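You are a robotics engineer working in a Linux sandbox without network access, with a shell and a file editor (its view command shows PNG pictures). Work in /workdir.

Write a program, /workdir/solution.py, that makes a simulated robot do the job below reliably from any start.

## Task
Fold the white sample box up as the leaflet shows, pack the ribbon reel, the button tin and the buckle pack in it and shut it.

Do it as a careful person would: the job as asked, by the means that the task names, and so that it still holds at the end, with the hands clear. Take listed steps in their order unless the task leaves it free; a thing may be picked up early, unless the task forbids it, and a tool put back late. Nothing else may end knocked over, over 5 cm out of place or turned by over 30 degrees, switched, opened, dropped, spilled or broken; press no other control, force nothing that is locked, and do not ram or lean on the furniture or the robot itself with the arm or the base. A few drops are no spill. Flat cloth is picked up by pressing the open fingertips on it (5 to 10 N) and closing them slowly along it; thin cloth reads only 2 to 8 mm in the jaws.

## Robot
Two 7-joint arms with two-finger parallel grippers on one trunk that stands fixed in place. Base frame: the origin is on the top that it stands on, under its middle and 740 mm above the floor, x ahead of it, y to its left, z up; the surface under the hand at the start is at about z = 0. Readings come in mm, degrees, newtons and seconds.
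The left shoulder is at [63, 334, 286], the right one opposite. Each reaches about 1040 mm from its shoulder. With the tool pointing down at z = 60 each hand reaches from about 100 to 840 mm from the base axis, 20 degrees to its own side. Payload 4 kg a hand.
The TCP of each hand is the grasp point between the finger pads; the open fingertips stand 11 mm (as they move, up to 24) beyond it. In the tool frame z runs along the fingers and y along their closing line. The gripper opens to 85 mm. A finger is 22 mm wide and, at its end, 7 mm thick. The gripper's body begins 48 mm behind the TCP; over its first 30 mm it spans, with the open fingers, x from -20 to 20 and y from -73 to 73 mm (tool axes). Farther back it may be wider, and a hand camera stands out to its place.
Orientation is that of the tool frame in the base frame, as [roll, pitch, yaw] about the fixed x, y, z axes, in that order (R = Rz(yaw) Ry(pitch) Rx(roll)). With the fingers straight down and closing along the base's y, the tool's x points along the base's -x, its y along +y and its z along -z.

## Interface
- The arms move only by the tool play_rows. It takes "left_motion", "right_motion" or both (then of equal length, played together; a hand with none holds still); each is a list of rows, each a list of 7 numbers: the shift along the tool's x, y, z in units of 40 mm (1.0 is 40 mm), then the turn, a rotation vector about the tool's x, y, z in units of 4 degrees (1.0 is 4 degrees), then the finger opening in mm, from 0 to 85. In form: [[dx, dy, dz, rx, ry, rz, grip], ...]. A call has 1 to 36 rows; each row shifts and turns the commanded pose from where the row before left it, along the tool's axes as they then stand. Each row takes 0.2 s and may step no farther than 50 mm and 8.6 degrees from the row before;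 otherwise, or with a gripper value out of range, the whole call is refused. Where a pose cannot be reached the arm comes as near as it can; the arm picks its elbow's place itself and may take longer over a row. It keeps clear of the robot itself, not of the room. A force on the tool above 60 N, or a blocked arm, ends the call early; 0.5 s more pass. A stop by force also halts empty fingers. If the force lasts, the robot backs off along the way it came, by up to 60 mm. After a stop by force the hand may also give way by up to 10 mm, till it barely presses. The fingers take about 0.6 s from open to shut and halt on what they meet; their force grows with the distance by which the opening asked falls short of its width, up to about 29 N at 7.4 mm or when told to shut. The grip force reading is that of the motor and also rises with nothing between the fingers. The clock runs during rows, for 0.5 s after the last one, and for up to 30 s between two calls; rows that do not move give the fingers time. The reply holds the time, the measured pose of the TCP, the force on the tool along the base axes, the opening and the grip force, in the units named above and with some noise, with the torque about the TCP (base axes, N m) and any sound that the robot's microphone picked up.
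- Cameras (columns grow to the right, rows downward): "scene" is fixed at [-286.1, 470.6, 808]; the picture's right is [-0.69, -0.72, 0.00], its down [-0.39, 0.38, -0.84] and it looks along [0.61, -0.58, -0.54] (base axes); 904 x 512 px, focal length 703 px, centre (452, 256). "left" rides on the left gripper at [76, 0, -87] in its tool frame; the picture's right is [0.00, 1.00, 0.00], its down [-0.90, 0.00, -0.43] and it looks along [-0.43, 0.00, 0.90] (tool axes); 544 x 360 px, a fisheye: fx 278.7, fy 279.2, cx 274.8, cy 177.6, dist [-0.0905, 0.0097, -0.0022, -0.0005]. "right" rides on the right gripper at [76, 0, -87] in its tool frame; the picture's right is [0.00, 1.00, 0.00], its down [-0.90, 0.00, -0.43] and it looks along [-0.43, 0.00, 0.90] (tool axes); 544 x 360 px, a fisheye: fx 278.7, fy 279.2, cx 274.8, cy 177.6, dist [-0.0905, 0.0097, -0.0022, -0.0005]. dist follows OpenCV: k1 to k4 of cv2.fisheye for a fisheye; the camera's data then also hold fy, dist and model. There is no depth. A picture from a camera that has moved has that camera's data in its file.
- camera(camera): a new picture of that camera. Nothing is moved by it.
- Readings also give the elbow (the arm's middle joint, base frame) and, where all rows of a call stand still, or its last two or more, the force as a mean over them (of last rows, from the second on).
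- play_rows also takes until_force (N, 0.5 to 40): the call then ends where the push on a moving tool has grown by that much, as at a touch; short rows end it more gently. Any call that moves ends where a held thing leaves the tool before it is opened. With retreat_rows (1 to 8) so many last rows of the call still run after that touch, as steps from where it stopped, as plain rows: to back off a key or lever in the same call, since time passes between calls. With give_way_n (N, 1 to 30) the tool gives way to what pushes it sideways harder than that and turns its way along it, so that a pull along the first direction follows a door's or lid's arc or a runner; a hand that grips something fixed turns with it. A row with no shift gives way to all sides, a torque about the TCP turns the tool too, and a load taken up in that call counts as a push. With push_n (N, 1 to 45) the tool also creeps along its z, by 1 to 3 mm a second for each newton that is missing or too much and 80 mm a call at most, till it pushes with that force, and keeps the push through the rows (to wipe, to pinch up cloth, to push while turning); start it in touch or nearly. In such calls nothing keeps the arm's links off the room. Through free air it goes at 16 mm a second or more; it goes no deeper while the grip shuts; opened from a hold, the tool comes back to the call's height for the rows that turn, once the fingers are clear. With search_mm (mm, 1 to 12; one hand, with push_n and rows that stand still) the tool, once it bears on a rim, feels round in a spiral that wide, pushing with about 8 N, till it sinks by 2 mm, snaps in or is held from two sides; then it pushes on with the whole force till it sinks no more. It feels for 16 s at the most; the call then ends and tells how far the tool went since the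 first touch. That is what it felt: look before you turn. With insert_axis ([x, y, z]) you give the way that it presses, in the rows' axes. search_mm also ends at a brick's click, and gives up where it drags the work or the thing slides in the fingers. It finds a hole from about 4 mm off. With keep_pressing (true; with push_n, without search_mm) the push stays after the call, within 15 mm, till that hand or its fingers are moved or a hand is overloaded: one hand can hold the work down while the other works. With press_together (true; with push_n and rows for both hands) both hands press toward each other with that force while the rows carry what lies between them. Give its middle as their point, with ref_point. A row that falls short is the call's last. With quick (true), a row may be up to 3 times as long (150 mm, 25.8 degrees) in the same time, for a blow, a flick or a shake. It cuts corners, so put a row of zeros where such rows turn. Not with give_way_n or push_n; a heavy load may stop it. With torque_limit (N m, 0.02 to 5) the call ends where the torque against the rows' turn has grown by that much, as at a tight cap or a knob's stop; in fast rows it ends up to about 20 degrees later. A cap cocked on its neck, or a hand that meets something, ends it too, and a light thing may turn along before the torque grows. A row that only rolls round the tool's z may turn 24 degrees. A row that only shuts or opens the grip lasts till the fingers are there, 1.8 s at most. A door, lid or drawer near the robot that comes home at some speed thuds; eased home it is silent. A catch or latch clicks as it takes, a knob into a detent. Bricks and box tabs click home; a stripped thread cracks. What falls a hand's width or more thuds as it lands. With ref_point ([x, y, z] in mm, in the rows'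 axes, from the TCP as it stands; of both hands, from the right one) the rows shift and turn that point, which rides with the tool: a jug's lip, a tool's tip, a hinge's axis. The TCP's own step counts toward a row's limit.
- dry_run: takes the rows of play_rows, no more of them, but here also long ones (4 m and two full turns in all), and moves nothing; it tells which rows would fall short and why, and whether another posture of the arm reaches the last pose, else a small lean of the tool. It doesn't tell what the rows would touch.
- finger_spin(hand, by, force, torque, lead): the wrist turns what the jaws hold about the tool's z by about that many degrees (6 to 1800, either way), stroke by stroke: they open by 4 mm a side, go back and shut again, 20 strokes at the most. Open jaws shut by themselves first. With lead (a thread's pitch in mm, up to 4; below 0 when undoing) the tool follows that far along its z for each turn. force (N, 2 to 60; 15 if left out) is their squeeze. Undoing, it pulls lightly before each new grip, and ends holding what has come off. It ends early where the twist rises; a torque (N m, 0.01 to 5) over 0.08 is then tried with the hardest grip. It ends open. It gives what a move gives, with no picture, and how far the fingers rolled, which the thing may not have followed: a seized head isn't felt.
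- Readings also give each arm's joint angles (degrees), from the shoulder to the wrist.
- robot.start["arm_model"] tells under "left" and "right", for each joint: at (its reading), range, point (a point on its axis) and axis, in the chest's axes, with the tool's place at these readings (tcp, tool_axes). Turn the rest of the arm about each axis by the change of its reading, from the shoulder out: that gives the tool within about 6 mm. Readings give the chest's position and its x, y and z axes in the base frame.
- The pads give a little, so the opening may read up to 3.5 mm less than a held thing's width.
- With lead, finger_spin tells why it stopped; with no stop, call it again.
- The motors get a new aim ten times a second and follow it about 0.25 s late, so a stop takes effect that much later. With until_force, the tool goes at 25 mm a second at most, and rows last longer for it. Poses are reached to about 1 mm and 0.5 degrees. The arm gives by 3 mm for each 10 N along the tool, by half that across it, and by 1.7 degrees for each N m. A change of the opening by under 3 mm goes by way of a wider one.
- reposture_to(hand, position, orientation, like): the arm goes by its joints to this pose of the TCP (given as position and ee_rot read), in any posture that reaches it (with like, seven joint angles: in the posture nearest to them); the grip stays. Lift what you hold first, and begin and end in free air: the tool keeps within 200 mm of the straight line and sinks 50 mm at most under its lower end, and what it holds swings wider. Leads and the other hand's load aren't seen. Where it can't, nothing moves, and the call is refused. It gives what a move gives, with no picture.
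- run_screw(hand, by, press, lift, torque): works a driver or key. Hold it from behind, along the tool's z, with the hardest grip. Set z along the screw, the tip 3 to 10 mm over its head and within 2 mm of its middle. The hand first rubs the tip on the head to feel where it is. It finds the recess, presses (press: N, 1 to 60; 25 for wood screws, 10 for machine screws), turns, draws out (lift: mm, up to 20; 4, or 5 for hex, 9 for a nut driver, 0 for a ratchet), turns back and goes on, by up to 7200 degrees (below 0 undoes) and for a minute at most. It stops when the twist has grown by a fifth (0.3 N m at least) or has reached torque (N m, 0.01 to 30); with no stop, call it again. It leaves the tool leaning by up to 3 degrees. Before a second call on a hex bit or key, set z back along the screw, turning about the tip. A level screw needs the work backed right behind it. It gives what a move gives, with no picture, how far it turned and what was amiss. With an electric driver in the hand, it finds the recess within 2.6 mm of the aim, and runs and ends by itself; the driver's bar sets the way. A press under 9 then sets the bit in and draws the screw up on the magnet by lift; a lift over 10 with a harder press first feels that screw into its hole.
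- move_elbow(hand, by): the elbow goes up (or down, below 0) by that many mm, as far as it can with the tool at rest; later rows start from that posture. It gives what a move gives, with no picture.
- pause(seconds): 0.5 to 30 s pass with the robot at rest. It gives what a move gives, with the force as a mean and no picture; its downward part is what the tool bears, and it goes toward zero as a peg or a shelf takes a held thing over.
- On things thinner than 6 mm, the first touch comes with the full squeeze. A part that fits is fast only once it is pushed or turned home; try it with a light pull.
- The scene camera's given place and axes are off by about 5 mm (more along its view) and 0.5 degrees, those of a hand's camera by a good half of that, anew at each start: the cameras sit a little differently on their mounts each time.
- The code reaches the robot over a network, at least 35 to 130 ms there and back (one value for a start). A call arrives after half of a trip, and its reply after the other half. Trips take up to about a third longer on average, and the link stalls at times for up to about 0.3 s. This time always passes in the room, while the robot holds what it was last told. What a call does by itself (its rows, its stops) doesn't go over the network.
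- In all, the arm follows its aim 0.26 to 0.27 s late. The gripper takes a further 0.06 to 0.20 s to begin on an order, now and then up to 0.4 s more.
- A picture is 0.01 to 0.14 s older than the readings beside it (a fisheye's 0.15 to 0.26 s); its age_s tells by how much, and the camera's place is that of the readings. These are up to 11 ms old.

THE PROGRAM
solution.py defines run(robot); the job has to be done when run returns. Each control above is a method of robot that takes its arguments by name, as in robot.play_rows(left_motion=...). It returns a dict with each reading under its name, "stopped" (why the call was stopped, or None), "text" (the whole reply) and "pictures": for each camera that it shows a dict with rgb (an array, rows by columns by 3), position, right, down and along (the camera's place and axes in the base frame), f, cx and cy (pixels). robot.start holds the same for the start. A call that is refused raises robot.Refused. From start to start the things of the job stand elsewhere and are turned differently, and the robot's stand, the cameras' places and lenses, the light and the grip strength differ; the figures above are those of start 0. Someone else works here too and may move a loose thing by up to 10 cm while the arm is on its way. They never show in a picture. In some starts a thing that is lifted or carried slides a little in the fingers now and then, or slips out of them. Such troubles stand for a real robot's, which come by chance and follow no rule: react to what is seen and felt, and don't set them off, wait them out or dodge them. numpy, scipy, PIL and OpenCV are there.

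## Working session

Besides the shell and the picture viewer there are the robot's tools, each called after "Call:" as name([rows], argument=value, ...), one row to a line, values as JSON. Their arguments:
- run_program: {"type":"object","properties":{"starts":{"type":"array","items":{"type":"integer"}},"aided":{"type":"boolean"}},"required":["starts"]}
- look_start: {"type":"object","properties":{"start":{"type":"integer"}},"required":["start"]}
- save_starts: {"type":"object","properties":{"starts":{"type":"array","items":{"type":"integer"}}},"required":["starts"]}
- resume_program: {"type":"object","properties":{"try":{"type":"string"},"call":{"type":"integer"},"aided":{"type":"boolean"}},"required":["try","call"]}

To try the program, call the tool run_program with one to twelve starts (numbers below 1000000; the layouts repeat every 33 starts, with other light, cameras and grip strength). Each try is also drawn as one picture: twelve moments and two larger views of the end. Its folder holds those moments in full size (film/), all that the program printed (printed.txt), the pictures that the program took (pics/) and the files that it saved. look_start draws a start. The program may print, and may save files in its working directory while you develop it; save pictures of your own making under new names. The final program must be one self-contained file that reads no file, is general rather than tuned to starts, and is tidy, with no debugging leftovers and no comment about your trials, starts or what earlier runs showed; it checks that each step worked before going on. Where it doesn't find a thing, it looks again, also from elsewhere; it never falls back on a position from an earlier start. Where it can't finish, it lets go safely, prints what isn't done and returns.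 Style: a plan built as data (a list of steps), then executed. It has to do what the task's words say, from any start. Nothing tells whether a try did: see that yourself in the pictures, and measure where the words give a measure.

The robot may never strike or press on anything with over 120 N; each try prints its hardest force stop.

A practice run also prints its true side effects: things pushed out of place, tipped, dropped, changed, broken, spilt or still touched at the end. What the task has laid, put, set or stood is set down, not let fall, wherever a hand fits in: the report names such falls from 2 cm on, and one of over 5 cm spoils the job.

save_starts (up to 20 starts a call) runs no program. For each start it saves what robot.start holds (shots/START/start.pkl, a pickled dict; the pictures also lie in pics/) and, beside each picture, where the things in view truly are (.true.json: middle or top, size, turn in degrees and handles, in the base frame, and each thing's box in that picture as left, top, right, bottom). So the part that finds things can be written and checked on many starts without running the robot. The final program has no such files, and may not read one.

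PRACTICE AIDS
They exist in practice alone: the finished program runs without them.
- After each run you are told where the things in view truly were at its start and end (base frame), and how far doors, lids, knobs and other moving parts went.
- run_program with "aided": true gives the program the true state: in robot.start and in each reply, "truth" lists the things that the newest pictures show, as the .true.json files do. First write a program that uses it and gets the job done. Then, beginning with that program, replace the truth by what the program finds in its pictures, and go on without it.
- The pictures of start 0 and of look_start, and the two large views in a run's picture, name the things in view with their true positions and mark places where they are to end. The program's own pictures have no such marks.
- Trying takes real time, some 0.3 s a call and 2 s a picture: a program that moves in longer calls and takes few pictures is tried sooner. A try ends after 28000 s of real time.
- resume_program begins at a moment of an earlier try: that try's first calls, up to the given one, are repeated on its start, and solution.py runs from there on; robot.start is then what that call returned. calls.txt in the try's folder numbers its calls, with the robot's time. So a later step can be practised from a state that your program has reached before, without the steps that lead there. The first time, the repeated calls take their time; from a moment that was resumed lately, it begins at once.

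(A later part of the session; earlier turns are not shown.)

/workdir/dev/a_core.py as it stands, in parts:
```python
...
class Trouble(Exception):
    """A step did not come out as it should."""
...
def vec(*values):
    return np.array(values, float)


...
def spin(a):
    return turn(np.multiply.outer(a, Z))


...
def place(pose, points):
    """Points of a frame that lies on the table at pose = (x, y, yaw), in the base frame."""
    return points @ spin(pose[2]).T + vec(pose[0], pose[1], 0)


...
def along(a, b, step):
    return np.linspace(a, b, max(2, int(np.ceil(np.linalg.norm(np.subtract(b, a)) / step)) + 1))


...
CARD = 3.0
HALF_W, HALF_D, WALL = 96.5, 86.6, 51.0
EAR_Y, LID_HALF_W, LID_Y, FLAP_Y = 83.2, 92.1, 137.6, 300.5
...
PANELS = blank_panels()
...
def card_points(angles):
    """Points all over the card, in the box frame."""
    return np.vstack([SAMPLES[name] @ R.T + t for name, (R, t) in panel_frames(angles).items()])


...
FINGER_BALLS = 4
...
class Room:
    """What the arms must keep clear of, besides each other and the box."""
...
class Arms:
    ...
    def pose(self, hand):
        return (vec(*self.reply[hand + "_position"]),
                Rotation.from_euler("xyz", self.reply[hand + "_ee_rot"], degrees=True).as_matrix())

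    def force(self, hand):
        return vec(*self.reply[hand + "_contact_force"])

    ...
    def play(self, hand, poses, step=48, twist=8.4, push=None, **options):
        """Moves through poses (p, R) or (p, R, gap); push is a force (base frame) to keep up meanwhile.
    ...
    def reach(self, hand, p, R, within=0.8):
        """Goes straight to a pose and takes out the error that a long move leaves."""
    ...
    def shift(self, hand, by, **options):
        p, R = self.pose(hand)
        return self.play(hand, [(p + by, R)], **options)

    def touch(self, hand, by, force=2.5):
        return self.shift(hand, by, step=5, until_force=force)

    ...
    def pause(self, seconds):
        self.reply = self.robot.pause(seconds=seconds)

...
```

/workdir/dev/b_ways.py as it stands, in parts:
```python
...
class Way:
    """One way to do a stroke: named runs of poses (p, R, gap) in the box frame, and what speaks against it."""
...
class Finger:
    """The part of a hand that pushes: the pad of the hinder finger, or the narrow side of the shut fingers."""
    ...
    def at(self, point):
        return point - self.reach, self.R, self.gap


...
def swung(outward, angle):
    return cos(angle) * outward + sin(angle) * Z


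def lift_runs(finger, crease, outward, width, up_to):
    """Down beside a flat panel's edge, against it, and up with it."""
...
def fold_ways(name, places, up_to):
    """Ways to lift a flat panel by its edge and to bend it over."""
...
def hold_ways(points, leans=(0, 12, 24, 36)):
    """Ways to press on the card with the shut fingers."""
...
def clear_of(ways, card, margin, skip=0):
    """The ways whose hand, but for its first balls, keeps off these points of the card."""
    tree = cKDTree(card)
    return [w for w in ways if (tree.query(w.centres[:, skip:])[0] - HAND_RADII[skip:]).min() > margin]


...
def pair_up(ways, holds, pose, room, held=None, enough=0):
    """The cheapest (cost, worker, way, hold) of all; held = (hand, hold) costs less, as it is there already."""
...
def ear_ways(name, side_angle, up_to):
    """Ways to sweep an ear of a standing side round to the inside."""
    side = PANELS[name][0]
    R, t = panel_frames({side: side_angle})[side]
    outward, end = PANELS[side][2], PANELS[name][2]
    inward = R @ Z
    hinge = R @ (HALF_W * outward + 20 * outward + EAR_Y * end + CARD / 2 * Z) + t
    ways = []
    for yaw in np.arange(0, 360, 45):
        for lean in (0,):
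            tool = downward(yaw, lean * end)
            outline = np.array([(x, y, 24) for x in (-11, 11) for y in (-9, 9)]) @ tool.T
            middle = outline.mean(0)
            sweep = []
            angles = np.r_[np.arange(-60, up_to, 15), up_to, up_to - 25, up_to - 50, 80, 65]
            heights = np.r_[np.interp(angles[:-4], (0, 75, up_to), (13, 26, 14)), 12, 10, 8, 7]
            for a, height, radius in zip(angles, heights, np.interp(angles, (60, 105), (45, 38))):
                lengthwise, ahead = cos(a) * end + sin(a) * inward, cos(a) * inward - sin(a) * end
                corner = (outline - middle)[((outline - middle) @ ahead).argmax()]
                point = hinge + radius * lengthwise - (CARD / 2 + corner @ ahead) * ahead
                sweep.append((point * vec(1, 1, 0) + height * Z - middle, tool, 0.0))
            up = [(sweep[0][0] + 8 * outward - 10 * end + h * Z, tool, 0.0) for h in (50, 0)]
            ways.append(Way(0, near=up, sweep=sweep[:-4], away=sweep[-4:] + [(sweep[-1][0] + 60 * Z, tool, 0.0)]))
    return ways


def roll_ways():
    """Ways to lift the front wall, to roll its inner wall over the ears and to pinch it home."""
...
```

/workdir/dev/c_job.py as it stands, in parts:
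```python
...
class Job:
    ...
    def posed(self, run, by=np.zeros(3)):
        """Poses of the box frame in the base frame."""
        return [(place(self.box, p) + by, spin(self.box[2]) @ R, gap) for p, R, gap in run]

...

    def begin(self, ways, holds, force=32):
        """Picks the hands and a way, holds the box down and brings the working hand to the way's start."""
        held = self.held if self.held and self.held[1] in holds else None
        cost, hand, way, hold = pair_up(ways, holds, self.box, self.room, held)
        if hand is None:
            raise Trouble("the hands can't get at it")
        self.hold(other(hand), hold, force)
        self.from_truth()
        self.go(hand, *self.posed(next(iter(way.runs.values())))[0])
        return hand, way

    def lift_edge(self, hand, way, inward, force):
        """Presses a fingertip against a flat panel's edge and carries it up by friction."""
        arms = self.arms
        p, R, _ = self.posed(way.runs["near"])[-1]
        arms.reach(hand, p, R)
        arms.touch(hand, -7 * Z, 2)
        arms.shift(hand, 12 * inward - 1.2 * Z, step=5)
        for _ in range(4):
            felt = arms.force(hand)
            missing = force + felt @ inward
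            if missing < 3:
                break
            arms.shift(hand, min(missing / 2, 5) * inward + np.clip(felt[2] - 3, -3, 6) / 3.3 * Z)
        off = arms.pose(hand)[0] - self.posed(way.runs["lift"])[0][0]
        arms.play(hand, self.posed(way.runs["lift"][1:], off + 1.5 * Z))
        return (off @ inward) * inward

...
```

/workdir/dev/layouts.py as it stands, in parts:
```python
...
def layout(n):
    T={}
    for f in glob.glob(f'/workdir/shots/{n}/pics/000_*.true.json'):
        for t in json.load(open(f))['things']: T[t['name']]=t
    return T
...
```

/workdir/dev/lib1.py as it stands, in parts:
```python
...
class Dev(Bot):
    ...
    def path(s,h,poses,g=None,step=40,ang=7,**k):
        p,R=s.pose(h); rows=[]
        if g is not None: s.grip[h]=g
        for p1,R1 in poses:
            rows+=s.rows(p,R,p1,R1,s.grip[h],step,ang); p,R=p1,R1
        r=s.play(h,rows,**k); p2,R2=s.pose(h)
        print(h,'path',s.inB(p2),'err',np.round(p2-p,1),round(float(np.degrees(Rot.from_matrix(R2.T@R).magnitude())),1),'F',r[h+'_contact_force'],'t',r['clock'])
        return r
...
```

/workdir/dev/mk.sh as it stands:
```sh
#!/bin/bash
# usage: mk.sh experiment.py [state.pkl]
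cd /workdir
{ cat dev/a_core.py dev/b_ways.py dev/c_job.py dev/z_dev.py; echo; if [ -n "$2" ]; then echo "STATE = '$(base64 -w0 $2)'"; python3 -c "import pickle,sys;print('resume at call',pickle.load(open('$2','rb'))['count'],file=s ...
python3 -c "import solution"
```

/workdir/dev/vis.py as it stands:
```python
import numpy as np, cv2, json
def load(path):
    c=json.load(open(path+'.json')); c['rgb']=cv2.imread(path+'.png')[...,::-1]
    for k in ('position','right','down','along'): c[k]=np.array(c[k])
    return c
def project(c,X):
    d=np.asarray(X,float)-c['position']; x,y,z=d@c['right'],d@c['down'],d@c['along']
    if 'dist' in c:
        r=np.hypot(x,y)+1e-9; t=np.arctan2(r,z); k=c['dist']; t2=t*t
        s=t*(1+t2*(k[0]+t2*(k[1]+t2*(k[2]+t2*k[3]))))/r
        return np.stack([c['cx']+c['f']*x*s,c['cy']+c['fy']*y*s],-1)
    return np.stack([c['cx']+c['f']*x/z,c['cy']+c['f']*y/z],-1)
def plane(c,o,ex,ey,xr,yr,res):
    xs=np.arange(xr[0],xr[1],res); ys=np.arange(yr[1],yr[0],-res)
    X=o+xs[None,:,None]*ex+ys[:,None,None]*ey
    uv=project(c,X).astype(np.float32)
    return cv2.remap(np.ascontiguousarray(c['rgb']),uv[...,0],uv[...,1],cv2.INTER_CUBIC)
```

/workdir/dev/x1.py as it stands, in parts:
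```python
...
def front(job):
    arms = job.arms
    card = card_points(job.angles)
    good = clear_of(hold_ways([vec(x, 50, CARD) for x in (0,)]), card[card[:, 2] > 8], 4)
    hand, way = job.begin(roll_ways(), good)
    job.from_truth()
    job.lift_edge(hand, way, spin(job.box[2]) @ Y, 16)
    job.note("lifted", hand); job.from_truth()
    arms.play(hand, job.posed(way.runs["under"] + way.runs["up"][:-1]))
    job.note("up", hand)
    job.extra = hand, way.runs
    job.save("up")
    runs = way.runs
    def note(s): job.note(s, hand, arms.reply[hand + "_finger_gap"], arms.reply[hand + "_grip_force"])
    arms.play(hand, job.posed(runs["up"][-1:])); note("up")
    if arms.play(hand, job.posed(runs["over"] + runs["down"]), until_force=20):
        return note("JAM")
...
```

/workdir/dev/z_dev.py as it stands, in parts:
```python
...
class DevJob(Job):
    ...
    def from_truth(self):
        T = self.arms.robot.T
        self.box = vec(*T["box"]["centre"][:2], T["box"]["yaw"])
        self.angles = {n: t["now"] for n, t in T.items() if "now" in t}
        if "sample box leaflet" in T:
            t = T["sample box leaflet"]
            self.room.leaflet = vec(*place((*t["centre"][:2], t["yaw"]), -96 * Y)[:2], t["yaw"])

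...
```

```bash
cd /workdir && python3 - <<'E'
s=open('dev/c_job.py').read()
old=s[s.index("    def lift_edge("):]
new='''    def lift_edge(self, hand, way, inward, force=14):
        """Presses a fingertip against a flat panel's edge and carries it up by friction; tells if it came along."""
        arms = self.arms
        inward = spin(self.box[2]) @ inward
        p, R, _ = self.posed(way.runs["near"])[-1]
        arms.reach(hand, p, R)
        arms.touch(hand, -7 * Z, 2)
        arms.shift(hand, 12 * inward - 1.2 * Z, step=5)
        for _ in range(4):
            felt = arms.force(hand)
            missing = force + felt @ inward
            if missing < 2.5:
                break
            arms.shift(hand, min(missing / 2, 5) * inward + np.clip(felt[2] - 4, -3, 6) / 3.3 * Z)
        self.note("edge", hand)
        off = arms.pose(hand)[0] - self.posed(way.runs["lift"])[0][0]
        arms.play(hand, self.posed(way.runs["lift"][1:], off + 1.5 * Z))
        self.box[:2] += (off @ inward - 1.5) * inward[:2]
        self.note("lifted", hand, off)
        return np.linalg.norm(arms.force(hand)) > 2.5

    def fold(self, name, ways, holds, wait):
        arms = self.arms
        for attempt in range(4):
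            hand, way = self.begin(ways, holds)
            if self.lift_edge(hand, way, -PANELS[name][2]):
                arms.play(hand, self.posed(way.runs["over"]))
                arms.play(hand, self.posed(way.runs["over"][-1:]))
                arms.pause(wait)
                caught = arms.reply[hand + "_mean force"][2] > 1.2
                self.note("over", hand, arms.reply[hand + "_mean force"])
                arms.play(hand, self.posed(way.runs["away"]))
                self.note("away", hand)
                if caught:
                    return
            else:
                arms.shift(hand, 25 * Z + 20 * spin(self.box[2]) @ PANELS[name][2])
        raise Trouble(f"the {name} does not come up")
'''
s=s.replace(old,new).replace("def begin(self, ways, holds, force=32)","def begin(self, ways, holds, force=38)")
open('dev/c_job.py','w').write(s)
s=open('dev/x1.py').read()
s=s.replace('''    job.lift_edge(hand, way, spin(job.box[2]) @ Y, 16)
    job.note("lifted", hand); job.from_truth()
''','''    job.lift_edge(hand, way, Y)
''')
open('dev/x1.py','w').write(s)
E
dev/mk.sh x1.py
```

```text
(no output)
```

Call:
run_program(starts=[25,58], aided=true)

```text
start 25: the program ran to its end; ended at 334 s after 185 calls; force stops 0; side effects: none; picture: runs/040_start25/film.png
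truly, at the start (base frame, mm): white sample box middle [504.0, -284.0, 2.0], turned 29.0 degrees; ribbon reel middle [742.0, -441.0, 19.0], turned 125.0 degrees; white sample box inside top [503.0, -283.0, 3.0], turned 29.0 degrees; button tin middle [673.0, -490.0, 18.0], turned 125.0 degrees; buckle pack middle [593.0, -547.0, 18.0], turned 125.0 degrees; sample box leaflet middle [249.0, -569.0, 133.0], turned 148.0 degrees; white sample box right lid wing middle [493.0, -36.0, 2.0], turned to 0.0 degrees (shut 90.0, open 0.0); white sample box right back ear middle [556.0, -127.0, 2.0], turned to 0.0 degrees (shut 90.0, open 0.0); white sample box left front ear middle [452.0, -442.0, 2.0], turned to -0.0 degrees (shut 90.0, open 0.0); white sample box left side middle [397.0, -344.0, 2.0], turned to 0.0 degrees (shut 90.0, open 0.0); white sample box lid middle [397.0, -93.0, 2.0], turned to 0.0 degrees (shut 90.0, open 0.0); white sample box back wall middle [449.0, -186.0, 2.0], turned to -0.0 degrees (shut 90.0, open 0.0); white sample box lid flap middle [347.0, -3.0, 2.0], turned to 0.0 degrees (shut 90.0, open 0.0); white sample box front wall middle [559.0, -383.0, 2.0], turned to -0.0 degrees (shut 90.0, open 0.0); white sample box wall top middle [573.0, -408.0, 2.0], turned to -0.0 degrees (shut 90.0, open 0.0); white sample box right side middle [611.0, -225.0, 2.0], turned to 0.0 degrees (shut 90.0, open 0.0)
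truly, at the end (base frame, mm): white sample box middle [496.0, -198.0, 2.0], turned 23.0 degrees; ribbon reel middle [751.0, -451.0, 19.0], turned 122.0 degrees; white sample box inside top [495.0, -197.0, 3.0], turned 23.0 degrees; button tin middle [679.0, -497.0, 18.0], turned 122.0 degrees; buckle pack middle [596.0, -549.0, 18.0], turned 122.0 degrees; white sample box left lid wing middle [326.0, -29.0, 21.0], turned to 97.0 degrees (shut 90.0, open 0.0); white sample box back wall middle [451.0, -95.0, 2.0], turned to -0.2 degrees (shut 90.0, open 0.0); white sample box lid middle [409.0, 3.0, 2.0], turned to 0.2 degrees (shut 90.0, open 0.0); white sample box right back ear middle [525.0, -91.0, 28.0], turned to 81.3 degrees (shut 90.0, open 0.0); white sample box right lid wing middle [490.0, 42.0, 21.0], turned to 97.0 degrees (shut 90.0, open 0.0); white sample box lid flap middle [377.0, 79.0, 23.0], turned to 87.3 degrees (shut 90.0, open 0.0); white sample box left back ear middle [391.0, -143.0, 32.0], turned to 72.0 degrees (shut 90.0, open 0.0); white sample box right side middle [585.0, -160.0, 27.0], turned to 88.1 degrees (shut 90.0, open 0.0); white sample box left side middle [403.0, -238.0, 27.0], turned to 79.7 degrees (shut 90.0, open 0.0); white sample box right front ear middle [592.0, -250.0, 28.0], turned to 86.3 degrees (shut 90.0, open 0.0); white sample box front wall middle [537.0, -294.0, 20.0], turned to 47.4 degrees (shut 90.0, open 0.0)
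truly, parts that move: white sample box right lid wing turns from 90 (shut) to 0 (open) degrees: 0 at the start, -0.2 to 171.9 on the way, 97 at the end; white sample box right back ear turns from 90 (shut) to 0 (open) degrees: 0 at the start, -77 to 145.1 on the way, 81.3 at the end; white sample box left front ear turns from 90 (shut) to 0 (open) degrees: -0 at the start, -76 to 94.1 on the way, 77.8 at the end; white sample box left side turns from 90 (shut) to 0 (open) degrees: 0 at the start, 0 to 160.2 on the way, 79.7 at the end; white sample box lid turns from 90 (shut) to 0 (open) degrees: 0 at the start, -0.5 to 0.2 on the way, 0.2 at the end; white sample box back wall turns from 90 (shut) to 0 (open) degrees: -0 at the start, -0.3 to 0.4 on the way, -0.2 at the end; white sample box lid flap turns from 90 (shut) to 0 (open) degrees: 0 at the start, 0 to 155.3 on the way, 87.3 at the end; white sample box front wall turns from 90 (shut) to 0 (open) degrees: -0 at the start, -0.1 to 90.5 on the way, 47.4 at the end
F[ 0.3  0.3 -0.4] H[ 2.1  9.2 18.9] | 496 -271 22  lfe=94 ls=95
[69 t114] away right tcp[  62.2 -115.3   88.5] F[ 0.3 -0.2 -0.8] H[ 1.3  5.1 19.3] | 496 -272 22  rs=86 rfe=87
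[81 t143] away right tcp[ 61.1 115.6  92.4] F[-0.6 -0.2 -0.4] H[-0.7  0.3 20.1] | 496 -274 22  rbe=82 rs=89
[94 t176] away left tcp[-59.4 115.2  91.8] F[ 0.2 -0.3  0.1] H[ 1.7 -7.  21. ] | 516 -295 21  lfe=55 ls=86 lbe=73
=== saved ears at call 94
[113 t205] edge right tcp[   0.5 -162.7   20.3] F[  0.3 -13.1   0.5] H[-0.4  2.8 37.4] | 517 -296 21  
[114 t207] lifted right tcp[   0.1 -135.2   65.8] F[-2.2 -7.8  6.3] H[-0.6  2.3 36.6] [ 0.5  0.1 -0.8] | 517 -296 21  top=24 inner=39
[115 t210] up right tcp[   0.7 -110.6  104.8] F[ 1.3 -2.4  1.2] H[-1.   2.2 37.4] | 517 -296 21  lfe=76 ls=70 front=58 top=22 inner=35
=== saved up at call 115
[116 t211] up right tcp[  -1.3 -122.7  100.3] F[ 0.3 -0.9  2.2] H[-0.2  2.4 36.9] 50.0 0.0 | 517 -296 21  lfe=82 front=72 top=17 inner=28
[117 t214] JAM right tcp[ -0.6 -74.2  71.2] F[-1.8 -2.1  5.3] H[-1.5  3.  37.2] 40.1 1.5 | 517 -296 21  lfe=92 ls=79 front=90 rfe=92 inner=79
[134 t243] edge left tcp[-39.8 311.9  20.2] F[-1.6 12.7  4.4] H[ 1.   0.1 35.9] | 495 -196 23  lfe=78 front=49 top=9 rfe=87 inner=42
[135 t244] lifted left tcp[-41.9 301.2  47.8] F[-2.1 10.7  4.7] H[ 0.1 -2.8 38.3] [ 1.2 -2.3 -0.9] | 496 -198 23  flap=38
[138 t253] over left tcp[-38.3 255.7  34. ] F[ 1.1 -1.5  4. ] H[ 0.  -3.  37.7] [1.95, -0.56, 3.46] | 496 -198 23  flap=151
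[139 t255] away left tcp[-41.  298.1  86.4] F[-1.2 -0.   0.4] H[-0.6 -2.9 38. ] | 496 -198 23  flap=88
[156 t282] edge left tcp[101.7 255.9  19.5] F[11.8 -0.2 -1.1] H[-1.4  0.3 37.3] | 496 -198 24  
[157 t284] lifted left tcp[ 91.1 256.9  47.5] F[12.8  1.6  3. ] H[-1.7  0.6 39.5] [-1.7 -0.8 -1.6] | 496 -197 24  rw=40
[160 t292] over left tcp[ 47.8 255.8  34.1] F[-0.2 -1.1  4. ] H[-1.7  0.6 37.8] [0.22, -0.85, 3.5] | 496 -197 24  rw=167
[161 t293] away left tcp[ 86.8 256.8  83.5] F[-0.4 -0.8 -0.5] H[-1.9  0.2 38.6] | 496 -197 24  rw=97
[178 t321] edge right tcp[-103.6  255.8   20. ] F[-14.   -0.7   4.8] H[-0.4 -0.2 35.8] | 496 -198 24  
[179 t322] lifted right tcp[-91.4 256.8  46.1] F[-13.1   1.7   3.9] H[ 1.6  1.6 36.7] [ 0.  -0.2 -1.1] | 496 -198 23  lw=36
[182 t330] over right tcp[-48.7 257.4  34. ] F[-0.1 -1.6  3. ] H[ 2.3  1.6 36.6] [0.42, -1.55, 3.98] | 496 -198 23  lw=166
[183 t332] away right tcp[-86.1 256.9  82. ] F[-0.1 -0.2  0. ] H[ 1.5  1.7 37. ] | 496 -198 23  lw=97
=== saved wings at call 185

start 58: the program ran to its end; ended at 284 s after 148 calls; force stops 0; side effects: none; picture: runs/040_start58/film.png
truly, at the start (base frame, mm): white sample box middle [504.0, -285.0, 2.0], turned 29.0 degrees; ribbon reel middle [742.0, -441.0, 19.0], turned 125.0 degrees; white sample box inside top [503.0, -283.0, 3.0], turned 29.0 degrees; button tin middle [672.0, -490.0, 18.0], turned 125.0 degrees; buckle pack middle [592.0, -547.0, 18.0], turned 125.0 degrees; sample box leaflet middle [249.0, -569.0, 133.0], turned 148.0 degrees; white sample box left front ear middle [452.0, -442.0, 2.0], turned to -0.0 degrees (shut 90.0, open 0.0); white sample box right lid wing middle [493.0, -36.0, 2.0], turned to 0.0 degrees (shut 90.0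, open 0.0); white sample box right back ear middle [556.0, -128.0, 2.0], turned to 0.0 degrees (shut 90.0, open 0.0); white sample box inner wall middle [586.0, -433.0, 2.0], turned to -0.0 degrees (shut 90.0, open 0.0); white sample box lid middle [397.0, -93.0, 2.0], turned to 0.0 degrees (shut 90.0, open 0.0); white sample box wall top middle [573.0, -408.0, 2.0], turned to -0.0 degrees (shut 90.0, open 0.0); trimmings board middle [664.0, -496.0, 5.0], turned 125.0 degrees; white sample box back wall middle [449.0, -187.0, 2.0], turned to -0.0 degrees (shut 90.0, open 0.0); white sample box front wall middle [559.0, -383.0, 2.0], turned to -0.0 degrees (shut 90.0, open 0.0); white sample box lid flap middle [347.0, -4.0, 2.0], turned to 0.0 degrees (shut 90.0, open 0.0)
truly, at the end (base frame, mm): white sample box middle [502.0, -206.0, 2.0], turned 22.0 degrees; ribbon reel middle [753.0, -456.0, 19.0], turned 122.0 degrees; white sample box inside top [501.0, -205.0, 3.0], turned 22.0 degrees; button tin middle [680.0, -501.0, 18.0], turned 121.0 degrees; buckle pack middle [597.0, -552.0, 18.0], turned 121.0 degrees; white sample box left lid wing middle [333.0, -35.0, 21.0], turned to 94.3 degrees (shut 90.0, open 0.0); white sample box back wall middle [459.0, -102.0, 2.0], turned to -0.2 degrees (shut 90.0, open 0.0); white sample box lid middle [418.0, -3.0, 2.0], turned to 0.2 degrees (shut 90.0, open 0.0); white sample box right back ear middle [533.0, -100.0, 29.0], turned to 84.1 degrees (shut 90.0, open 0.0); white sample box right lid wing middle [500.0, 34.0, 21.0], turned to 96.6 degrees (shut 90.0, open 0.0); white sample box lid flap middle [387.0, 73.0, 23.0], turned to 87.8 degrees (shut 90.0, open 0.0); white sample box left back ear middle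 [395.0, -146.0, 31.0], turned to 62.0 degrees (shut 90.0, open 0.0); white sample box right side middle [592.0, -169.0, 27.0], turned to 86.9 degrees (shut 90.0, open 0.0); white sample box left side middle [409.0, -244.0, 27.0], turned to 81.3 degrees (shut 90.0, open 0.0); white sample box right front ear middle [598.0, -260.0, 29.0], turned to 83.8 degrees (shut 90.0, open 0.0); white sample box left front ear middle [469.0, -316.0, 31.0], turned to 78.4 degrees (shut 90.0, open 0.0)
truly, parts that move: white sample box left front ear turns from 90 (shut) to 0 (open) degrees: -0 at the start, -77.9 to 94.1 on the way, 78.4 at the end; white sample box right lid wing turns from 90 (shut) to 0 (open) degrees: 0 at the start, 0 to 166 on the way, 96.6 at the end; white sample box right back ear turns from 90 (shut) to 0 (open) degrees: 0 at the start, -77.5 to 150.1 on the way, 84.1 at the end; white sample box inner wall turns from 90 (shut) to 0 (open) degrees: -0 at the start, -0 to 87.8 on the way, 49.8 at the end; white sample box lid turns from 90 (shut) to 0 (open) degrees: 0 at the start, -0.5 to 0.2 on the way, 0.2 at the end; white sample box wall top turns from 90 (shut) to 0 (open) degrees: -0 at the start, -0 to 32.2 on the way, 16.4 at the end; white sample box back wall turns from 90 (shut) to 0 (open) degrees: -0 at the start, -0.3 to 0.5 on the way, -0.2 at the end; white sample box front wall turns from 90 (shut) to 0 (open) degrees: -0 at the start, -0.1 to 90.5 on the way, 45.3 at the end
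 0.1  5.5 19.6] | 495 -272 22  rs=86 rfe=84
[57 t115] away right tcp[ 63.5 115.4  91.7] F[ 0.4 -0.3 -0.2] H[ 0.7  0.1 19. ] | 495 -273 22  rbe=85 rs=88
[69 t139] away left tcp[-60.9 114.8  90.4] F[ 0.2 -0.6 -1.4] H[ 0.1 -7.4 18.9] | 519 -299 21  lfe=55 lbe=63 ls=91
=== saved ears at call 69
[84 t164] edge right tcp[  -0.  -162.5   25.5] F[ -0.1 -13.3   0.8] H[-1.8  4.5 37. ] | 519 -300 21  
[85 t165] lifted right tcp[  -0.3 -133.5   68.7] F[-0.7 -6.3  5.7] H[-0.4  4.1 36.1] [-0.1  0.1  4.4] | 519 -300 21  inner=31 top=32
[86 t168] up right tcp[   0.7 -111.4  106.7] F[ 1.1 -1.7  1.2] H[-1.6  3.9 37. ] | 519 -300 21  lfe=76 inner=26 top=30 front=57 ls=70 rfe=86
=== saved up at call 86
[87 t169] up right tcp[  -1.1 -123.3  100.7] F[-0.8 -2.7  0.6] H[-0.7  4.2 35.8] 49.9 0.0 | 519 -300 21  lfe=82 inner=22 top=25 front=70 rfe=87
[88 t173] JAM right tcp[  1.1 -74.6  63.8] F[-0.5 -1.3  5.2] H[-1.3  4.  35.8] 35.7 2.3 | 519 -300 21  lfe=93 inner=84 top=29 front=90 ls=82 rfe=90
   STOP 92 stopped in row 4 (right hand): the held thing left the tool; the commanded pose is now the measured one
[103 t199] edge left tcp[-39.9 313.   20.4] F[ 0.4 11.9  5.4] H[-1.2 -1.3 36.8] | 501 -203 23  lfe=79 inner=50 top=16 front=47 rs=87 rfe=84
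[104 t200] lifted left tcp[-41.4 301.4  47.6] F[-3.6 12.4  4.2] H[-1.  -2.7 37.3] [ 0.7 -1.4 -0.7] | 503 -205 23  flap=38
[107 t208] over left tcp[-38.4 254.5  34.3] F[ 2.6 -1.4  3.6] H[-0.2 -3.9 36.7] [2.59, -0.21, 3.48] | 503 -205 23  flap=152
[108 t210] away left tcp[-41.3 298.3  87. ] F[ 1.  -0.9  0.2] H[-0.5 -2.1 37.5] | 503 -205 23  flap=88
[121 t234] edge left tcp[107.3 256.3  21.5] F[11.7 -0.5  4.8] H[-0.9  1.  36.2] | 502 -205 24  rw=3
[122 t235] lifted left tcp[ 88.4 257.2  46.8] F[9.4 0.  1.6] H[-2.1  1.3 36. ] [3.3 1.7 0.4] | 503 -204 24  rw=41
[125 t243] over left tcp[ 49.1 255.2  32.8] F[0.4 0.2 4.6] H[-1.1  1.2 36.4] [0.43, -0.28, 4.01] | 503 -204 24  rw=166
[126 t246] away left tcp[ 88.1 257.2  83.3] F[-0.8 -0.   1.1] H[-1.6  0.5 37.1] | 503 -204 24  rw=97
[141 t271] edge right tcp[-103.2  255.2   20.4] F[-12.7   0.2   4.1] H[-0.7  1.9 37.5] | 502 -206 24  
[142 t272] lifted right tcp[-91.5 255.8  47.2] F[-12.5   0.6   4. ] H[ 0.2  2.  37.5] [ 0.6 -0.6 -0.7] | 502 -206 23  lw=38
[145 t281] over right tcp[-49.8 256.5  34. ] F[-0.7 -0.1  3.8] H[ 3.8  0.4 37.1] [-0.28, -0.84, 4.36] | 502 -206 22  lw=162
[146 t282] away right tcp[-88.9 255.4  83.9] F[0.2 0.2 0.7] H[ 3.1  0.  37.3] | 502 -206 22  lw=94
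=== saved wings at call 148
```

```bash
cd /workdir && head -22 runs/040_start58/printed.txt | cut -c1-200
```

```text
[12 t16] edge right tcp[116.8 -40.3  21.4] F[12.3 -2.9  1.5] H[ 0.2  4.2 36.5] | 506 -289 29  
[13 t17] lifted right tcp[102.1 -40.5  56.9] F[ 8.3 -1.1  3.1] H[-0.3  3.6 36.5] [-2.3 -1.6  0.3] | 505 -290 28  rs=43
[16 t26] over right tcp[ 44.6 -39.4  39.8] F[ 8.6  2.8 15. ] H[-0.4  3.8 36.3] [6.23, 6.48, 14.92] | 505 -290 28  rbe=-78 rs=161 rfe=-78
[17 t27] away right tcp[ 83.2 -40.2  86.6] F[0.3 0.8 0.4] H[-1.6  2.9 37.3] | 505 -290 28  rbe=-42 rs=94 rfe=-42
[25 t36] edge right tcp[-116.4  -41.1   20.1] F[-13.6  -2.4   5.1] H[-1.7  3.3 36.1] | 505 -290 28  
[26 t37] lifted right tcp[-102.   -40.8   54.9] F[-11.6  -2.5   4.6] H[ 0.4  3.7 36.8] [ 3.3  0.5 -1. ] | 507 -289 29  ls=41
[29 t45] over right tcp[-42.9 -39.   40.3] F[-7.8  3.5 14.7] H[ 0.5  3.8 36. ] [-9.37, -0.85, 16.0] | 508 -289 29  lfe=-78 lbe=-78 ls=161
[30 t47] away right tcp[-88.8 -40.6  91.4] F[-0.1  0.   0. ] H[ 1.   3.6 36.3] | 508 -289 29  lfe=-42 lbe=-42 ls=93
=== saved sides at call 30
[41 t72] away right tcp[ -61.2 -104.2   85.4] F[ 0.7  0.6 -0.5] H[ 0.6  7.9 21. ] | 495 -270 22  lfe=94 ls=95
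[45 t86] away right tcp[  62.4 -116.8   91. ] F[-0.5 -0.7  0.2] H[ 0.1  5.5 19.6] | 495 -272 22  rs=86 rfe=84
[57 t115] away right tcp[ 63.5 115.4  91.7] F[ 0.4 -0.3 -0.2] H[ 0.7  0.1 19. ] | 495 -273 22  rbe=85 rs=88
[69 t139] away left tcp[-60.9 114.8  90.4] F[ 0.2 -0.6 -1.4] H[ 0.1 -7.4 18.9] | 519 -299 21  lfe=55 lbe=63 ls=91
=== saved ears at call 69
[84 t164] edge right tcp[  -0.  -162.5   25.5] F[ -0.1 -13.3   0.8] H[-1.8  4.5 37. ] | 519 -300 21  
[85 t165] lifted right tcp[  -0.3 -133.5   68.7] F[-0.7 -6.3  5.7] H[-0.4  4.1 36.1] [-0.1  0.1  4.4] | 519 -300 21  inner=31 top=32
[86 t168] up right tcp[   0.7 -111.4  106.7] F[ 1.1 -1.7  1.2] H[-1.6  3.9 37. ] | 519 -300 21  lfe=76 inner=26 top=30 front=57 ls=70 rfe=86
=== saved up at call 86
[87 t169] up right tcp[  -1.1 -123.3  100.7] F[-0.8 -2.7  0.6] H[-0.7  4.2 35.8] 49.9 0.0 | 519 -300 21  lfe=82 inner=22 top=25 front=70 rfe=87
[88 t173] JAM right tcp[  1.1 -74.6  63.8] F[-0.5 -1.3  5.2] H[-1.3  4.  35.8] 35.7 2.3 | 519 -300 21  lfe=93 inner=84 top=29 front=90 ls=82 rfe=90
   STOP 92 stopped in row 4 (right hand): the held thing left the tool; the commanded pose is now the measured one
[103 t199] edge left tcp[-39.9 313.   20.4] F[ 0.4 11.9  5.4] H[-1.2 -1.3 36.8] | 501 -203 23  lfe=79 inner=50 top=16 front=47 rs=87 rfe=84
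```

View /workdir/runs/040_start58/film.png

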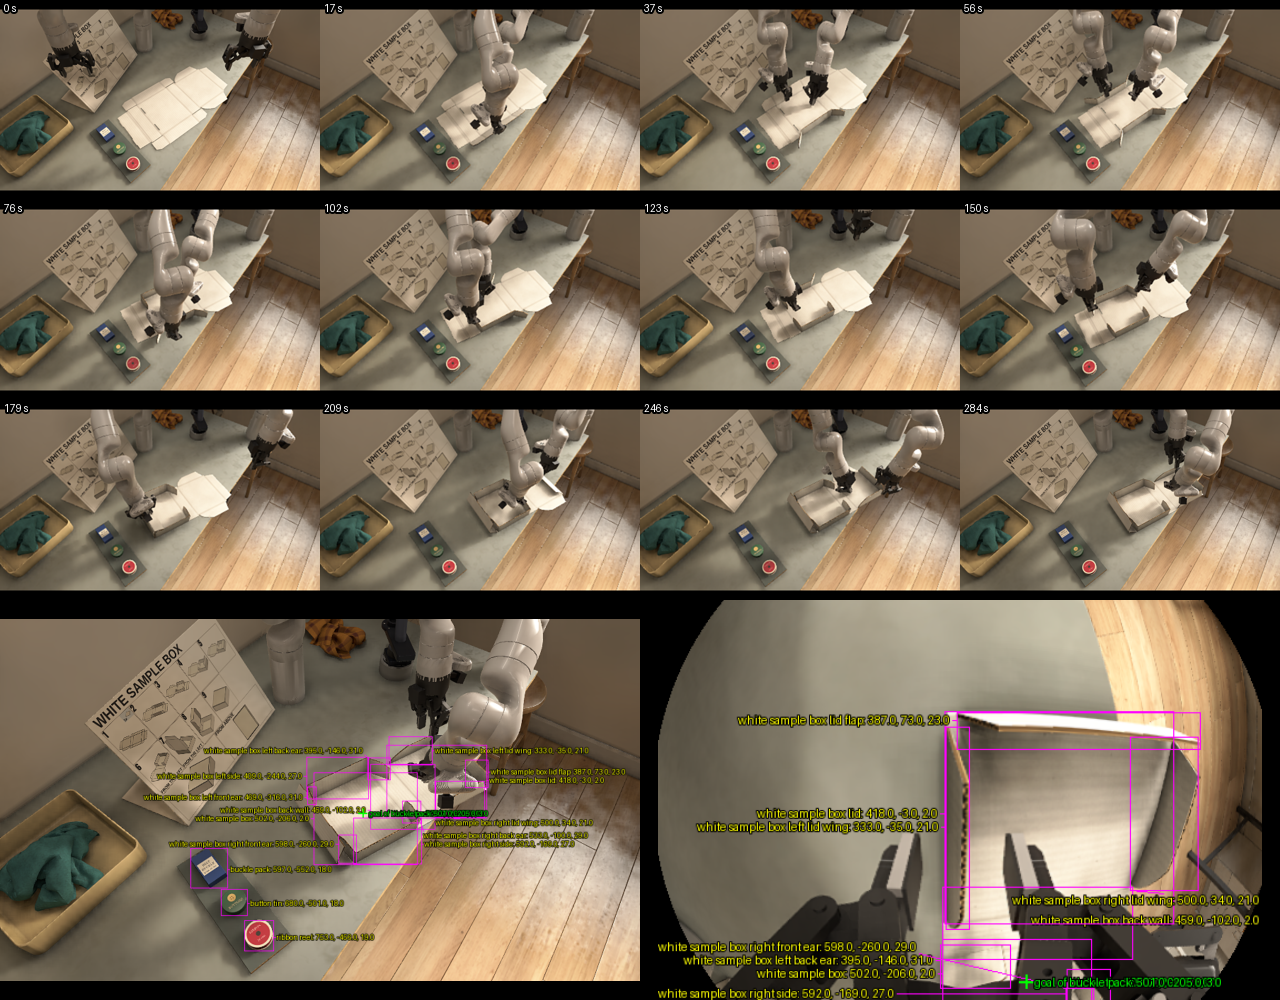

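```bash
cd /workdir && ls runs/040_start58/film runs/040_start58/pics | head -30; sed -n 100,110p runs/040_start58/calls.txt
```

```text
runs/040_start58/film:
00_0s.png
01_17s.png
02_37s.png
03_56s.png
04_76s.png
05_102s.png
06_123s.png
07_150s.png
08_179s.png
09_209s.png
10_246s.png
11_284s.png

runs/040_start58/pics:
000_left.json
000_left.png
000_right.json
000_right.png
000_scene.json
000_scene.png
100 195.8 s play_rows
101 197.0 s play_rows
102 198.2 s play_rows
103 199.0 s play_rows
104 200.2 s play_rows
105 203.0 s play_rows
106 203.9 s play_rows
107 208.5 s pause
108 210.2 s play_rows
109 211.7 s play_rows
110 212.5 s play_rows
```

```bash
cd /workdir && cat > solution.py <<'E'
def run(robot):
    for c in ("left", "right", "scene"):
        r = robot.camera(camera=c)
    print(r["left_position"], r["left_ee_rot"], r["left_finger_gap"], r["right_position"], r["right_ee_rot"])
    for t in r["truth"]:
        if "lid" in t["name"]: print(t)
E
```

```text
(no output)
```

Call:
resume_program(try="040_start58", call=107, aided=true)

```text
start 58: the program crashed; ended at 209 s after 3 calls; force stops 1, the hardest at 78 N; side effects: trim box back is still touched; trim box right side is still touched; picture: runs/041_start58/film.png
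truly, at the start (base frame, mm): white sample box middle [504.0, -285.0, 2.0], turned 29.0 degrees; ribbon reel middle [742.0, -441.0, 19.0], turned 125.0 degrees; white sample box inside top [503.0, -283.0, 3.0], turned 29.0 degrees; button tin middle [672.0, -490.0, 18.0], turned 125.0 degrees; buckle pack middle [592.0, -547.0, 18.0], turned 125.0 degrees; sample box leaflet middle [249.0, -569.0, 133.0], turned 148.0 degrees; white sample box left front ear middle [452.0, -442.0, 2.0], turned to -0.0 degrees (shut 90.0, open 0.0); white sample box right lid wing middle [493.0, -36.0, 2.0], turned to 0.0 degrees (shut 90.0, open 0.0); white sample box right back ear middle [556.0, -128.0, 2.0], turned to 0.0 degrees (shut 90.0, open 0.0); white sample box inner wall middle [586.0, -433.0, 2.0], turned to -0.0 degrees (shut 90.0, open 0.0); white sample box lid middle [397.0, -93.0, 2.0], turned to 0.0 degrees (shut 90.0, open 0.0); white sample box wall top middle [573.0, -408.0, 2.0], turned to -0.0 degrees (shut 90.0, open 0.0); trimmings board middle [664.0, -496.0, 5.0], turned 125.0 degrees; white sample box back wall middle [449.0, -187.0, 2.0], turned to -0.0 degrees (shut 90.0, open 0.0); white sample box front wall middle [559.0, -383.0, 2.0], turned to -0.0 degrees (shut 90.0, open 0.0); white sample box lid flap middle [347.0, -4.0, 2.0], turned to 0.0 degrees (shut 90.0, open 0.0)
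truly, at the end (base frame, mm): white sample box middle [513.0, -236.0, 2.0], turned 21.0 degrees; ribbon reel middle [741.0, -437.0, 19.0], turned 120.0 degrees; white sample box inside top [513.0, -234.0, 3.0], turned 21.0 degrees; button tin middle [668.0, -481.0, 18.0], turned 120.0 degrees; buckle pack middle [583.0, -531.0, 18.0], turned 120.0 degrees; white sample box right back ear middle [569.0, -98.0, 30.0], turned to 26.8 degrees (shut 90.0, open 0.0); white sample box back wall middle [473.0, -131.0, 1.0], turned to 0.1 degrees (shut 90.0, open 0.0); white sample box lid flap middle [398.0, 64.0, 2.0], turned to 0.0 degrees (shut 90.0, open 0.0); white sample box lid middle [435.0, -31.0, 2.0], turned to 0.1 degrees (shut 90.0, open 0.0); white sample box left lid wing middle [329.0, -68.0, 2.0], turned to 1.2 degrees (shut 90.0, open 0.0); white sample box right side middle [618.0, -196.0, 22.0], turned to 53.9 degrees (shut 90.0, open 0.0); white sample box right lid wing middle [538.0, 12.0, 2.0], turned to 0.4 degrees (shut 90.0, open 0.0); white sample box left back ear middle [377.0, -169.0, 26.0], turned to -9.5 degrees (shut 90.0, open 0.0); white sample box left side middle [421.0, -271.0, 27.0], turned to 85.1 degrees (shut 90.0, open 0.0); white sample box right front ear middle [627.0, -286.0, 39.0], turned to 82.4 degrees (shut 90.0, open 0.0); white sample box front wall middle [554.0, -341.0, 2.0], turned to -0.0 degrees (shut 90.0, open 0.0)
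truly, parts that move: white sample box left front ear turns from 90 (shut) to 0 (open) degrees: -0 at the start, -77.9 to 144.2 on the way, 81.6 at the end; white sample box right lid wing turns from 90 (shut) to 0 (open) degrees: 0 at the start, 0 to 0.4 on the way, 0.4 at the end; white sample box right back ear turns from 90 (shut) to 0 (open) degrees: 0 at the start, -77.4 to 150.8 on the way, 26.8 at the end; white sample box inner wall turns from 90 (shut) to 0 (open) degrees: -0 at the start, -0 to 0.1 on the way, 0.1 at the end; white sample box lid turns from 90 (shut) to 0 (open) degrees: 0 at the start, -0.5 to 0.1 on the way, 0.1 at the end; white sample box wall top turns from 90 (shut) to 0 (open) degrees: -0 at the start, -0 to 0.1 on the way, 0.1 at the end; white sample box back wall turns from 90 (shut) to 0 (open) degrees: -0 at the start, -0 to 0.5 on the way, 0.1 at the end; white sample box front wall turns from 90 (shut) to 0 (open) degrees: -0 at the start, -0.4 to 0.4 on the way, -0 at the end
Traceback (most recent call last):
  File "solution.py", line 4, in run
    print(r["left_position"], r["left_ee_rot"], r["left_finger_gap"], r["right_position"], r["right_ee_rot"])
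          ~^^^^^^^^^^^^^^^^^
KeyError: 'left_position'
```

```bash
cd /workdir && python3 - <<'E'
s=open('dev/b_ways.py').read()
s=s.replace("np.interp(angles[:-4], (0, 75, up_to), (13, 26, 14))","np.interp(angles[:-4], (0, 60, 110, up_to), (12, 14, 28, 17))")
s+='''

BACK_CREASE, LID_HINGE = vec(0, HALF_D, CARD / 2), vec(0, HALF_D, CARD / 2 + WALL)
LID_LENGTH = FLAP_Y - LID_Y + CARD / 2


def lid_tip(x, angle, depth=20):
    """Where a fingertip goes to push the lid, with back wall and lid turned by this angle in all."""
    if angle < 90:
        return BACK_CREASE + x * X + (WALL + LID_LENGTH) * swung(Y, angle) - depth * swung(Y, 80)
    return LID_HINGE + x * X + (LID_LENGTH - depth) * swung(Y, angle) + CARD / 2 * swung(Y, angle - 90)


def back_ways():
    """Ways to lift the lid by its end and to push it on until the back wall stands."""
    ways = []
    for x in (0, -45, 45):
        for roll in (90, -90):
            finger = Finger(-Y, roll, 4.5, 0, 60)
            lift = lift_runs(finger, BACK_CREASE + x * X, Y, WALL + LID_LENGTH, 42)
            lift["near"][0] = finger.at(vec(x, FLAP_Y + 14, 70))
            over = [finger.at(lid_tip(x, a, np.interp(a, (42, 70), (2, 20))) - 2 * Y) for a in np.arange(49, 113, 7)]
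            away = [finger.at(lid_tip(x, a)) for a in np.arange(100, 39, -10)]
            ways.append(Way(0, **lift, over=over, away=away + [finger.at(lid_tip(x, 40) + 40 * Y + 90 * Z)]))
    return ways


def shut_ways():
    """Ways to get behind the open lid and to push it over and down."""
    ways = []
    for x in (0, -45, 45):
        for roll in (0, 180):
            finger = Finger(-Y, roll, 10)
            near = [finger.at(lid_tip(x, 40) + 30 * Y + h * Z) for h in (60, 0)]
            ways.append(Way(0, near=near, over=[finger.at(lid_tip(x, a)) for a in np.arange(40, 141, 10)],
                            down=[finger.at(lid_tip(x, a)) for a in np.arange(145, 181, 5)]))
    return ways
'''
open('dev/b_ways.py','w').write(s)
E
cat dev/layouts.py; cat tmp/maps.py | head -60
```

```text
import json,glob,numpy as np
def layout(n):
    T={}
    for f in glob.glob(f'/workdir/shots/{n}/pics/000_*.true.json'):
        for t in json.load(open(f))['things']: T[t['name']]=t
    return T
STARTS=[n if n!=8 else 41 for n in range(33)]
if __name__=='__main__':
    for n in STARTS:
        T=layout(n); f=lambda k:(T[k]['centre'][:2],T[k]['yaw']) if k in T else None
        print(n,f('white sample box'),f('sample box leaflet'),f('ribbon reel'),f('button tin'),f('buckle pack'),[ (k,T[k].get('centre')) for k in T if 'sample box' not in k and k not in('ribbon reel','button tin','buckle pack')])
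import sys; sys.path.insert(0,'/workdir/dev')
import numpy as np, cv2
from vis import *; from layouts import *
exec(open('/workdir/dev/a_core.py').read())
tiles=[]
xr,yr,res=(-500,1100),(-1100,1100),5.5
for n in map(int,sys.argv[1:]):
    out=None
    for cam in ('left','right','scene'):
        c=load(f'/workdir/shots/{n}/pics/000_{cam}')
        xs=np.arange(xr[0],xr[1],res); ys=np.arange(yr[1],yr[0],-res)
        P=np.stack(list(np.meshgrid(xs,ys))+[np.zeros((len(ys),len(xs)))],-1)
        uv=project(c,P).astype(np.float32); d=P-c['position']; ang=np.degrees(np.arccos(unit(d)@c['along']))
        h,w=c['rgb'].shape[:2]
        ok=(uv[...,0]>0)&(uv[...,0]<w-1)&(uv[...,1]>0)&(uv[...,1]<h-1)&(ang<60)
        im=cv2.remap(np.ascontiguousarray(c['rgb']),uv[...,0],uv[...,1],cv2.INTER_LINEAR)
        if out is None: out=np.zeros_like(im)
        if cam!='scene': ok&=uv[...,1]<230
        out[ok]=im[ok]
    out=np.ascontiguousarray(out[...,::-1])
    px=lambda p:(int((p[0]-xr[0])/res),int((yr[1]-p[1])/res))
    for p in ((0,0),(60,330),(60,-330)): cv2.circle(out,px(p),9,(0,0,255),1)
    T=layout(n); b=T['white sample box']; pose=(*b['centre'][:2],b['yaw'])
    for name,pan in PANELS.items():
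        o=place(pose,np.c_[pan[3],np.zeros(len(pan[3]))]); cv2.polylines(out,[np.array([px(p) for p in o])],True,(255,0,0),1)
    cv2.putText(out,str(n),(5,20),0,0.7,(0,255,255),2)
    tiles.append(out)
k=5
while len(tiles)%k: tiles.append(tiles[0]*0)
cv2.imwrite('/workdir/tmp/maps.png',np.vstack([np.hstack(tiles[i:i+k]) for i in range(0,len(tiles),k)]))
```

```bash
cd /workdir && cat > dev/stages.py <<'E'
def stages():
    """(name, ways, holds) in order, with the box as it then should be."""
    floor = hold_ways([vec(x, y, CARD) for x, y in ((0, 0), (0, 50), (0, -50), (-45, 0), (45, 0))])
    lid = hold_ways([vec(x, y, CARD) for x, y in ((0, 220), (0, 170), (0, 265), (-45, 220), (45, 220))])
    angles, out = {}, []
    def raised(*variants):
        card = np.vstack([card_points({**angles, **v}) for v in variants or [{}]])
        return card[card[:, 2] > 8]
    for name in ("right side", "left side"):
        out.append((name, fold_ways(name, (0, -40, 40), 161), clear_of(floor, raised(*[{name: a} for a in (60, 90, 115, 140, 165)]), 4)))
        angles[name] = 92
    for name in ("left front ear", "right front ear", "right back ear", "left back ear"):
        out.append((name, ear_ways(name, 92, 148), clear_of(floor, raised(), 4)))
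        angles[name] = 84
    out.append(("front", roll_ways(), clear_of(hold_ways([vec(x, 50, CARD) for x in (0, -40, 40)]), raised(), 4)))
    angles.update(front=90, top=90, inner=90)
    for name, places in (("flap", (0, -40, 40)), ("right wing", (0, -25, 25)), ("left wing", (0, -25, 25))):
        out.append((name, fold_ways(name, places, 170), clear_of(lid, raised(*[{name: a} for a in (60, 90, 115, 140, 165)]), 4)))
        angles[name] = 98
    out.append(("back", back_ways(), clear_of(hold_ways([vec(x, y, CARD) for x in (0, -45, 45) for y in (-40, 0)]), raised(dict(back=90, lid=28)), 4)))
    angles.update(back=90)
    out.append(("shut", shut_ways(), clear_of(hold_ways([vec(x, -83, 54) for x in (0, -60, 60)], (24, 36, 45)), raised(dict(lid=40), dict(lid=55)), 4, FINGER_BALLS)))
    return out
E
cat > tmp/feas.py <<'E'
import sys,time; sys.path.insert(0,'/workdir/dev')
from layouts import *
for f in ('a_core','b_ways','stages'): exec(open(f'/workdir/dev/{f}.py').read())
t=time.time(); S=stages(); print(time.time()-t,[(n,len(w),len(h)) for n,w,h in S])
for n in map(int,sys.argv[1:]):
    T=layout(n); b=T['white sample box']; pose=vec(*b['centre'][:2],b['yaw'])
    room=Room(); t=T.get('sample box leaflet')
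    if t: room.leaflet = vec(*place((*t["centre"][:2], t["yaw"]), -96 * Y)[:2], t["yaw"])
    t0=time.time()
    print(n,pose,[f"{pair_up(w,h,pose,room)[0]:.1f}" for _,w,h in S],f"{time.time()-t0:.1f}s")
E
python3 tmp/feas.py 0 1 21 25 27 28 29 32 17 3 2
```

```text
1.3100800514221191 [('right side', 6, 1084), ('left side', 6, 946), ('left front ear', 8, 1194), ('right front ear', 8, 1175), ('right back ear', 8, 1156), ('left back ear', 8, 1137), ('front', 2, 578), ('flap', 6, 1099), ('right wing', 6, 992), ('left wing', 6, 915), ('back', 6, 13), ('shut', 6, 290)]
0 [ 462. -267.   12.] ['4.2', '4.6', '3.6', '3.6', '4.8', '3.6', '4.2', '4.3', '4.2', '4.3', '7.4', '4.6'] 2.0s
1 [ 501. -284.   76.] ['4.2', '4.2', '3.6', '4.0', '3.6', '4.2', '5.1', '4.3', '4.2', 'inf', 'inf', 'inf'] 1.0s
21 [ 439. -273.   64.] ['4.3', '4.2', '3.6', '3.7', '3.6', 'inf', '3.9', '4.5', '4.6', 'inf', '5.5', '4.2'] 1.2s
25 [ 504. -284.   29.] ['4.2', '4.2', '3.6', '3.6', '6.3', '4.4', '3.9', '4.3', '4.3', '4.3', 'inf', 'inf'] 2.1s
27 [ 447. -323.   69.] ['4.3', '4.2', '3.6', '4.1', '3.6', 'inf', '3.9', '4.6', '4.2', 'inf', 'inf', 'inf'] 0.7s
28 [ 499. -244.    6.] ['4.2', '4.2', '3.6', '3.6', '4.8', '3.6', '3.9', '4.3', '4.2', '4.3', '7.0', '4.4'] 2.1s
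29 [ 521. -331.   11.] ['4.2', '4.6', '4.7', '3.6', '6.0', 'inf', '3.9', '4.3', '4.2', '4.3', 'inf', 'inf'] 1.4s
32 [ 577. -276.   34.] ['4.2', '4.2', '3.6', '4.4', '6.6', '8.4', '4.0', '4.3', '4.3', '4.4', 'inf', 'inf'] 1.4s
17 [ 267. -305.   11.] ['4.2', 'inf', 'inf', '3.6', '4.2', 'inf', 'inf', '4.9', '4.3', '4.9', '4.8', '4.8'] 1.2s
3 [295. 423. 140.] ['4.6', '4.8', '4.2', '3.6', 'inf', '5.7', '3.9', '4.8', 'inf', '5.6', 'inf', 'inf'] 0.2s
2 [184.  99. -10.] ['4.8', '6.4', 'inf', '4.8', '7.4', 'inf', 'inf', 'inf', '4.2', 'inf', 'inf', '6.9'] 1.2s
```

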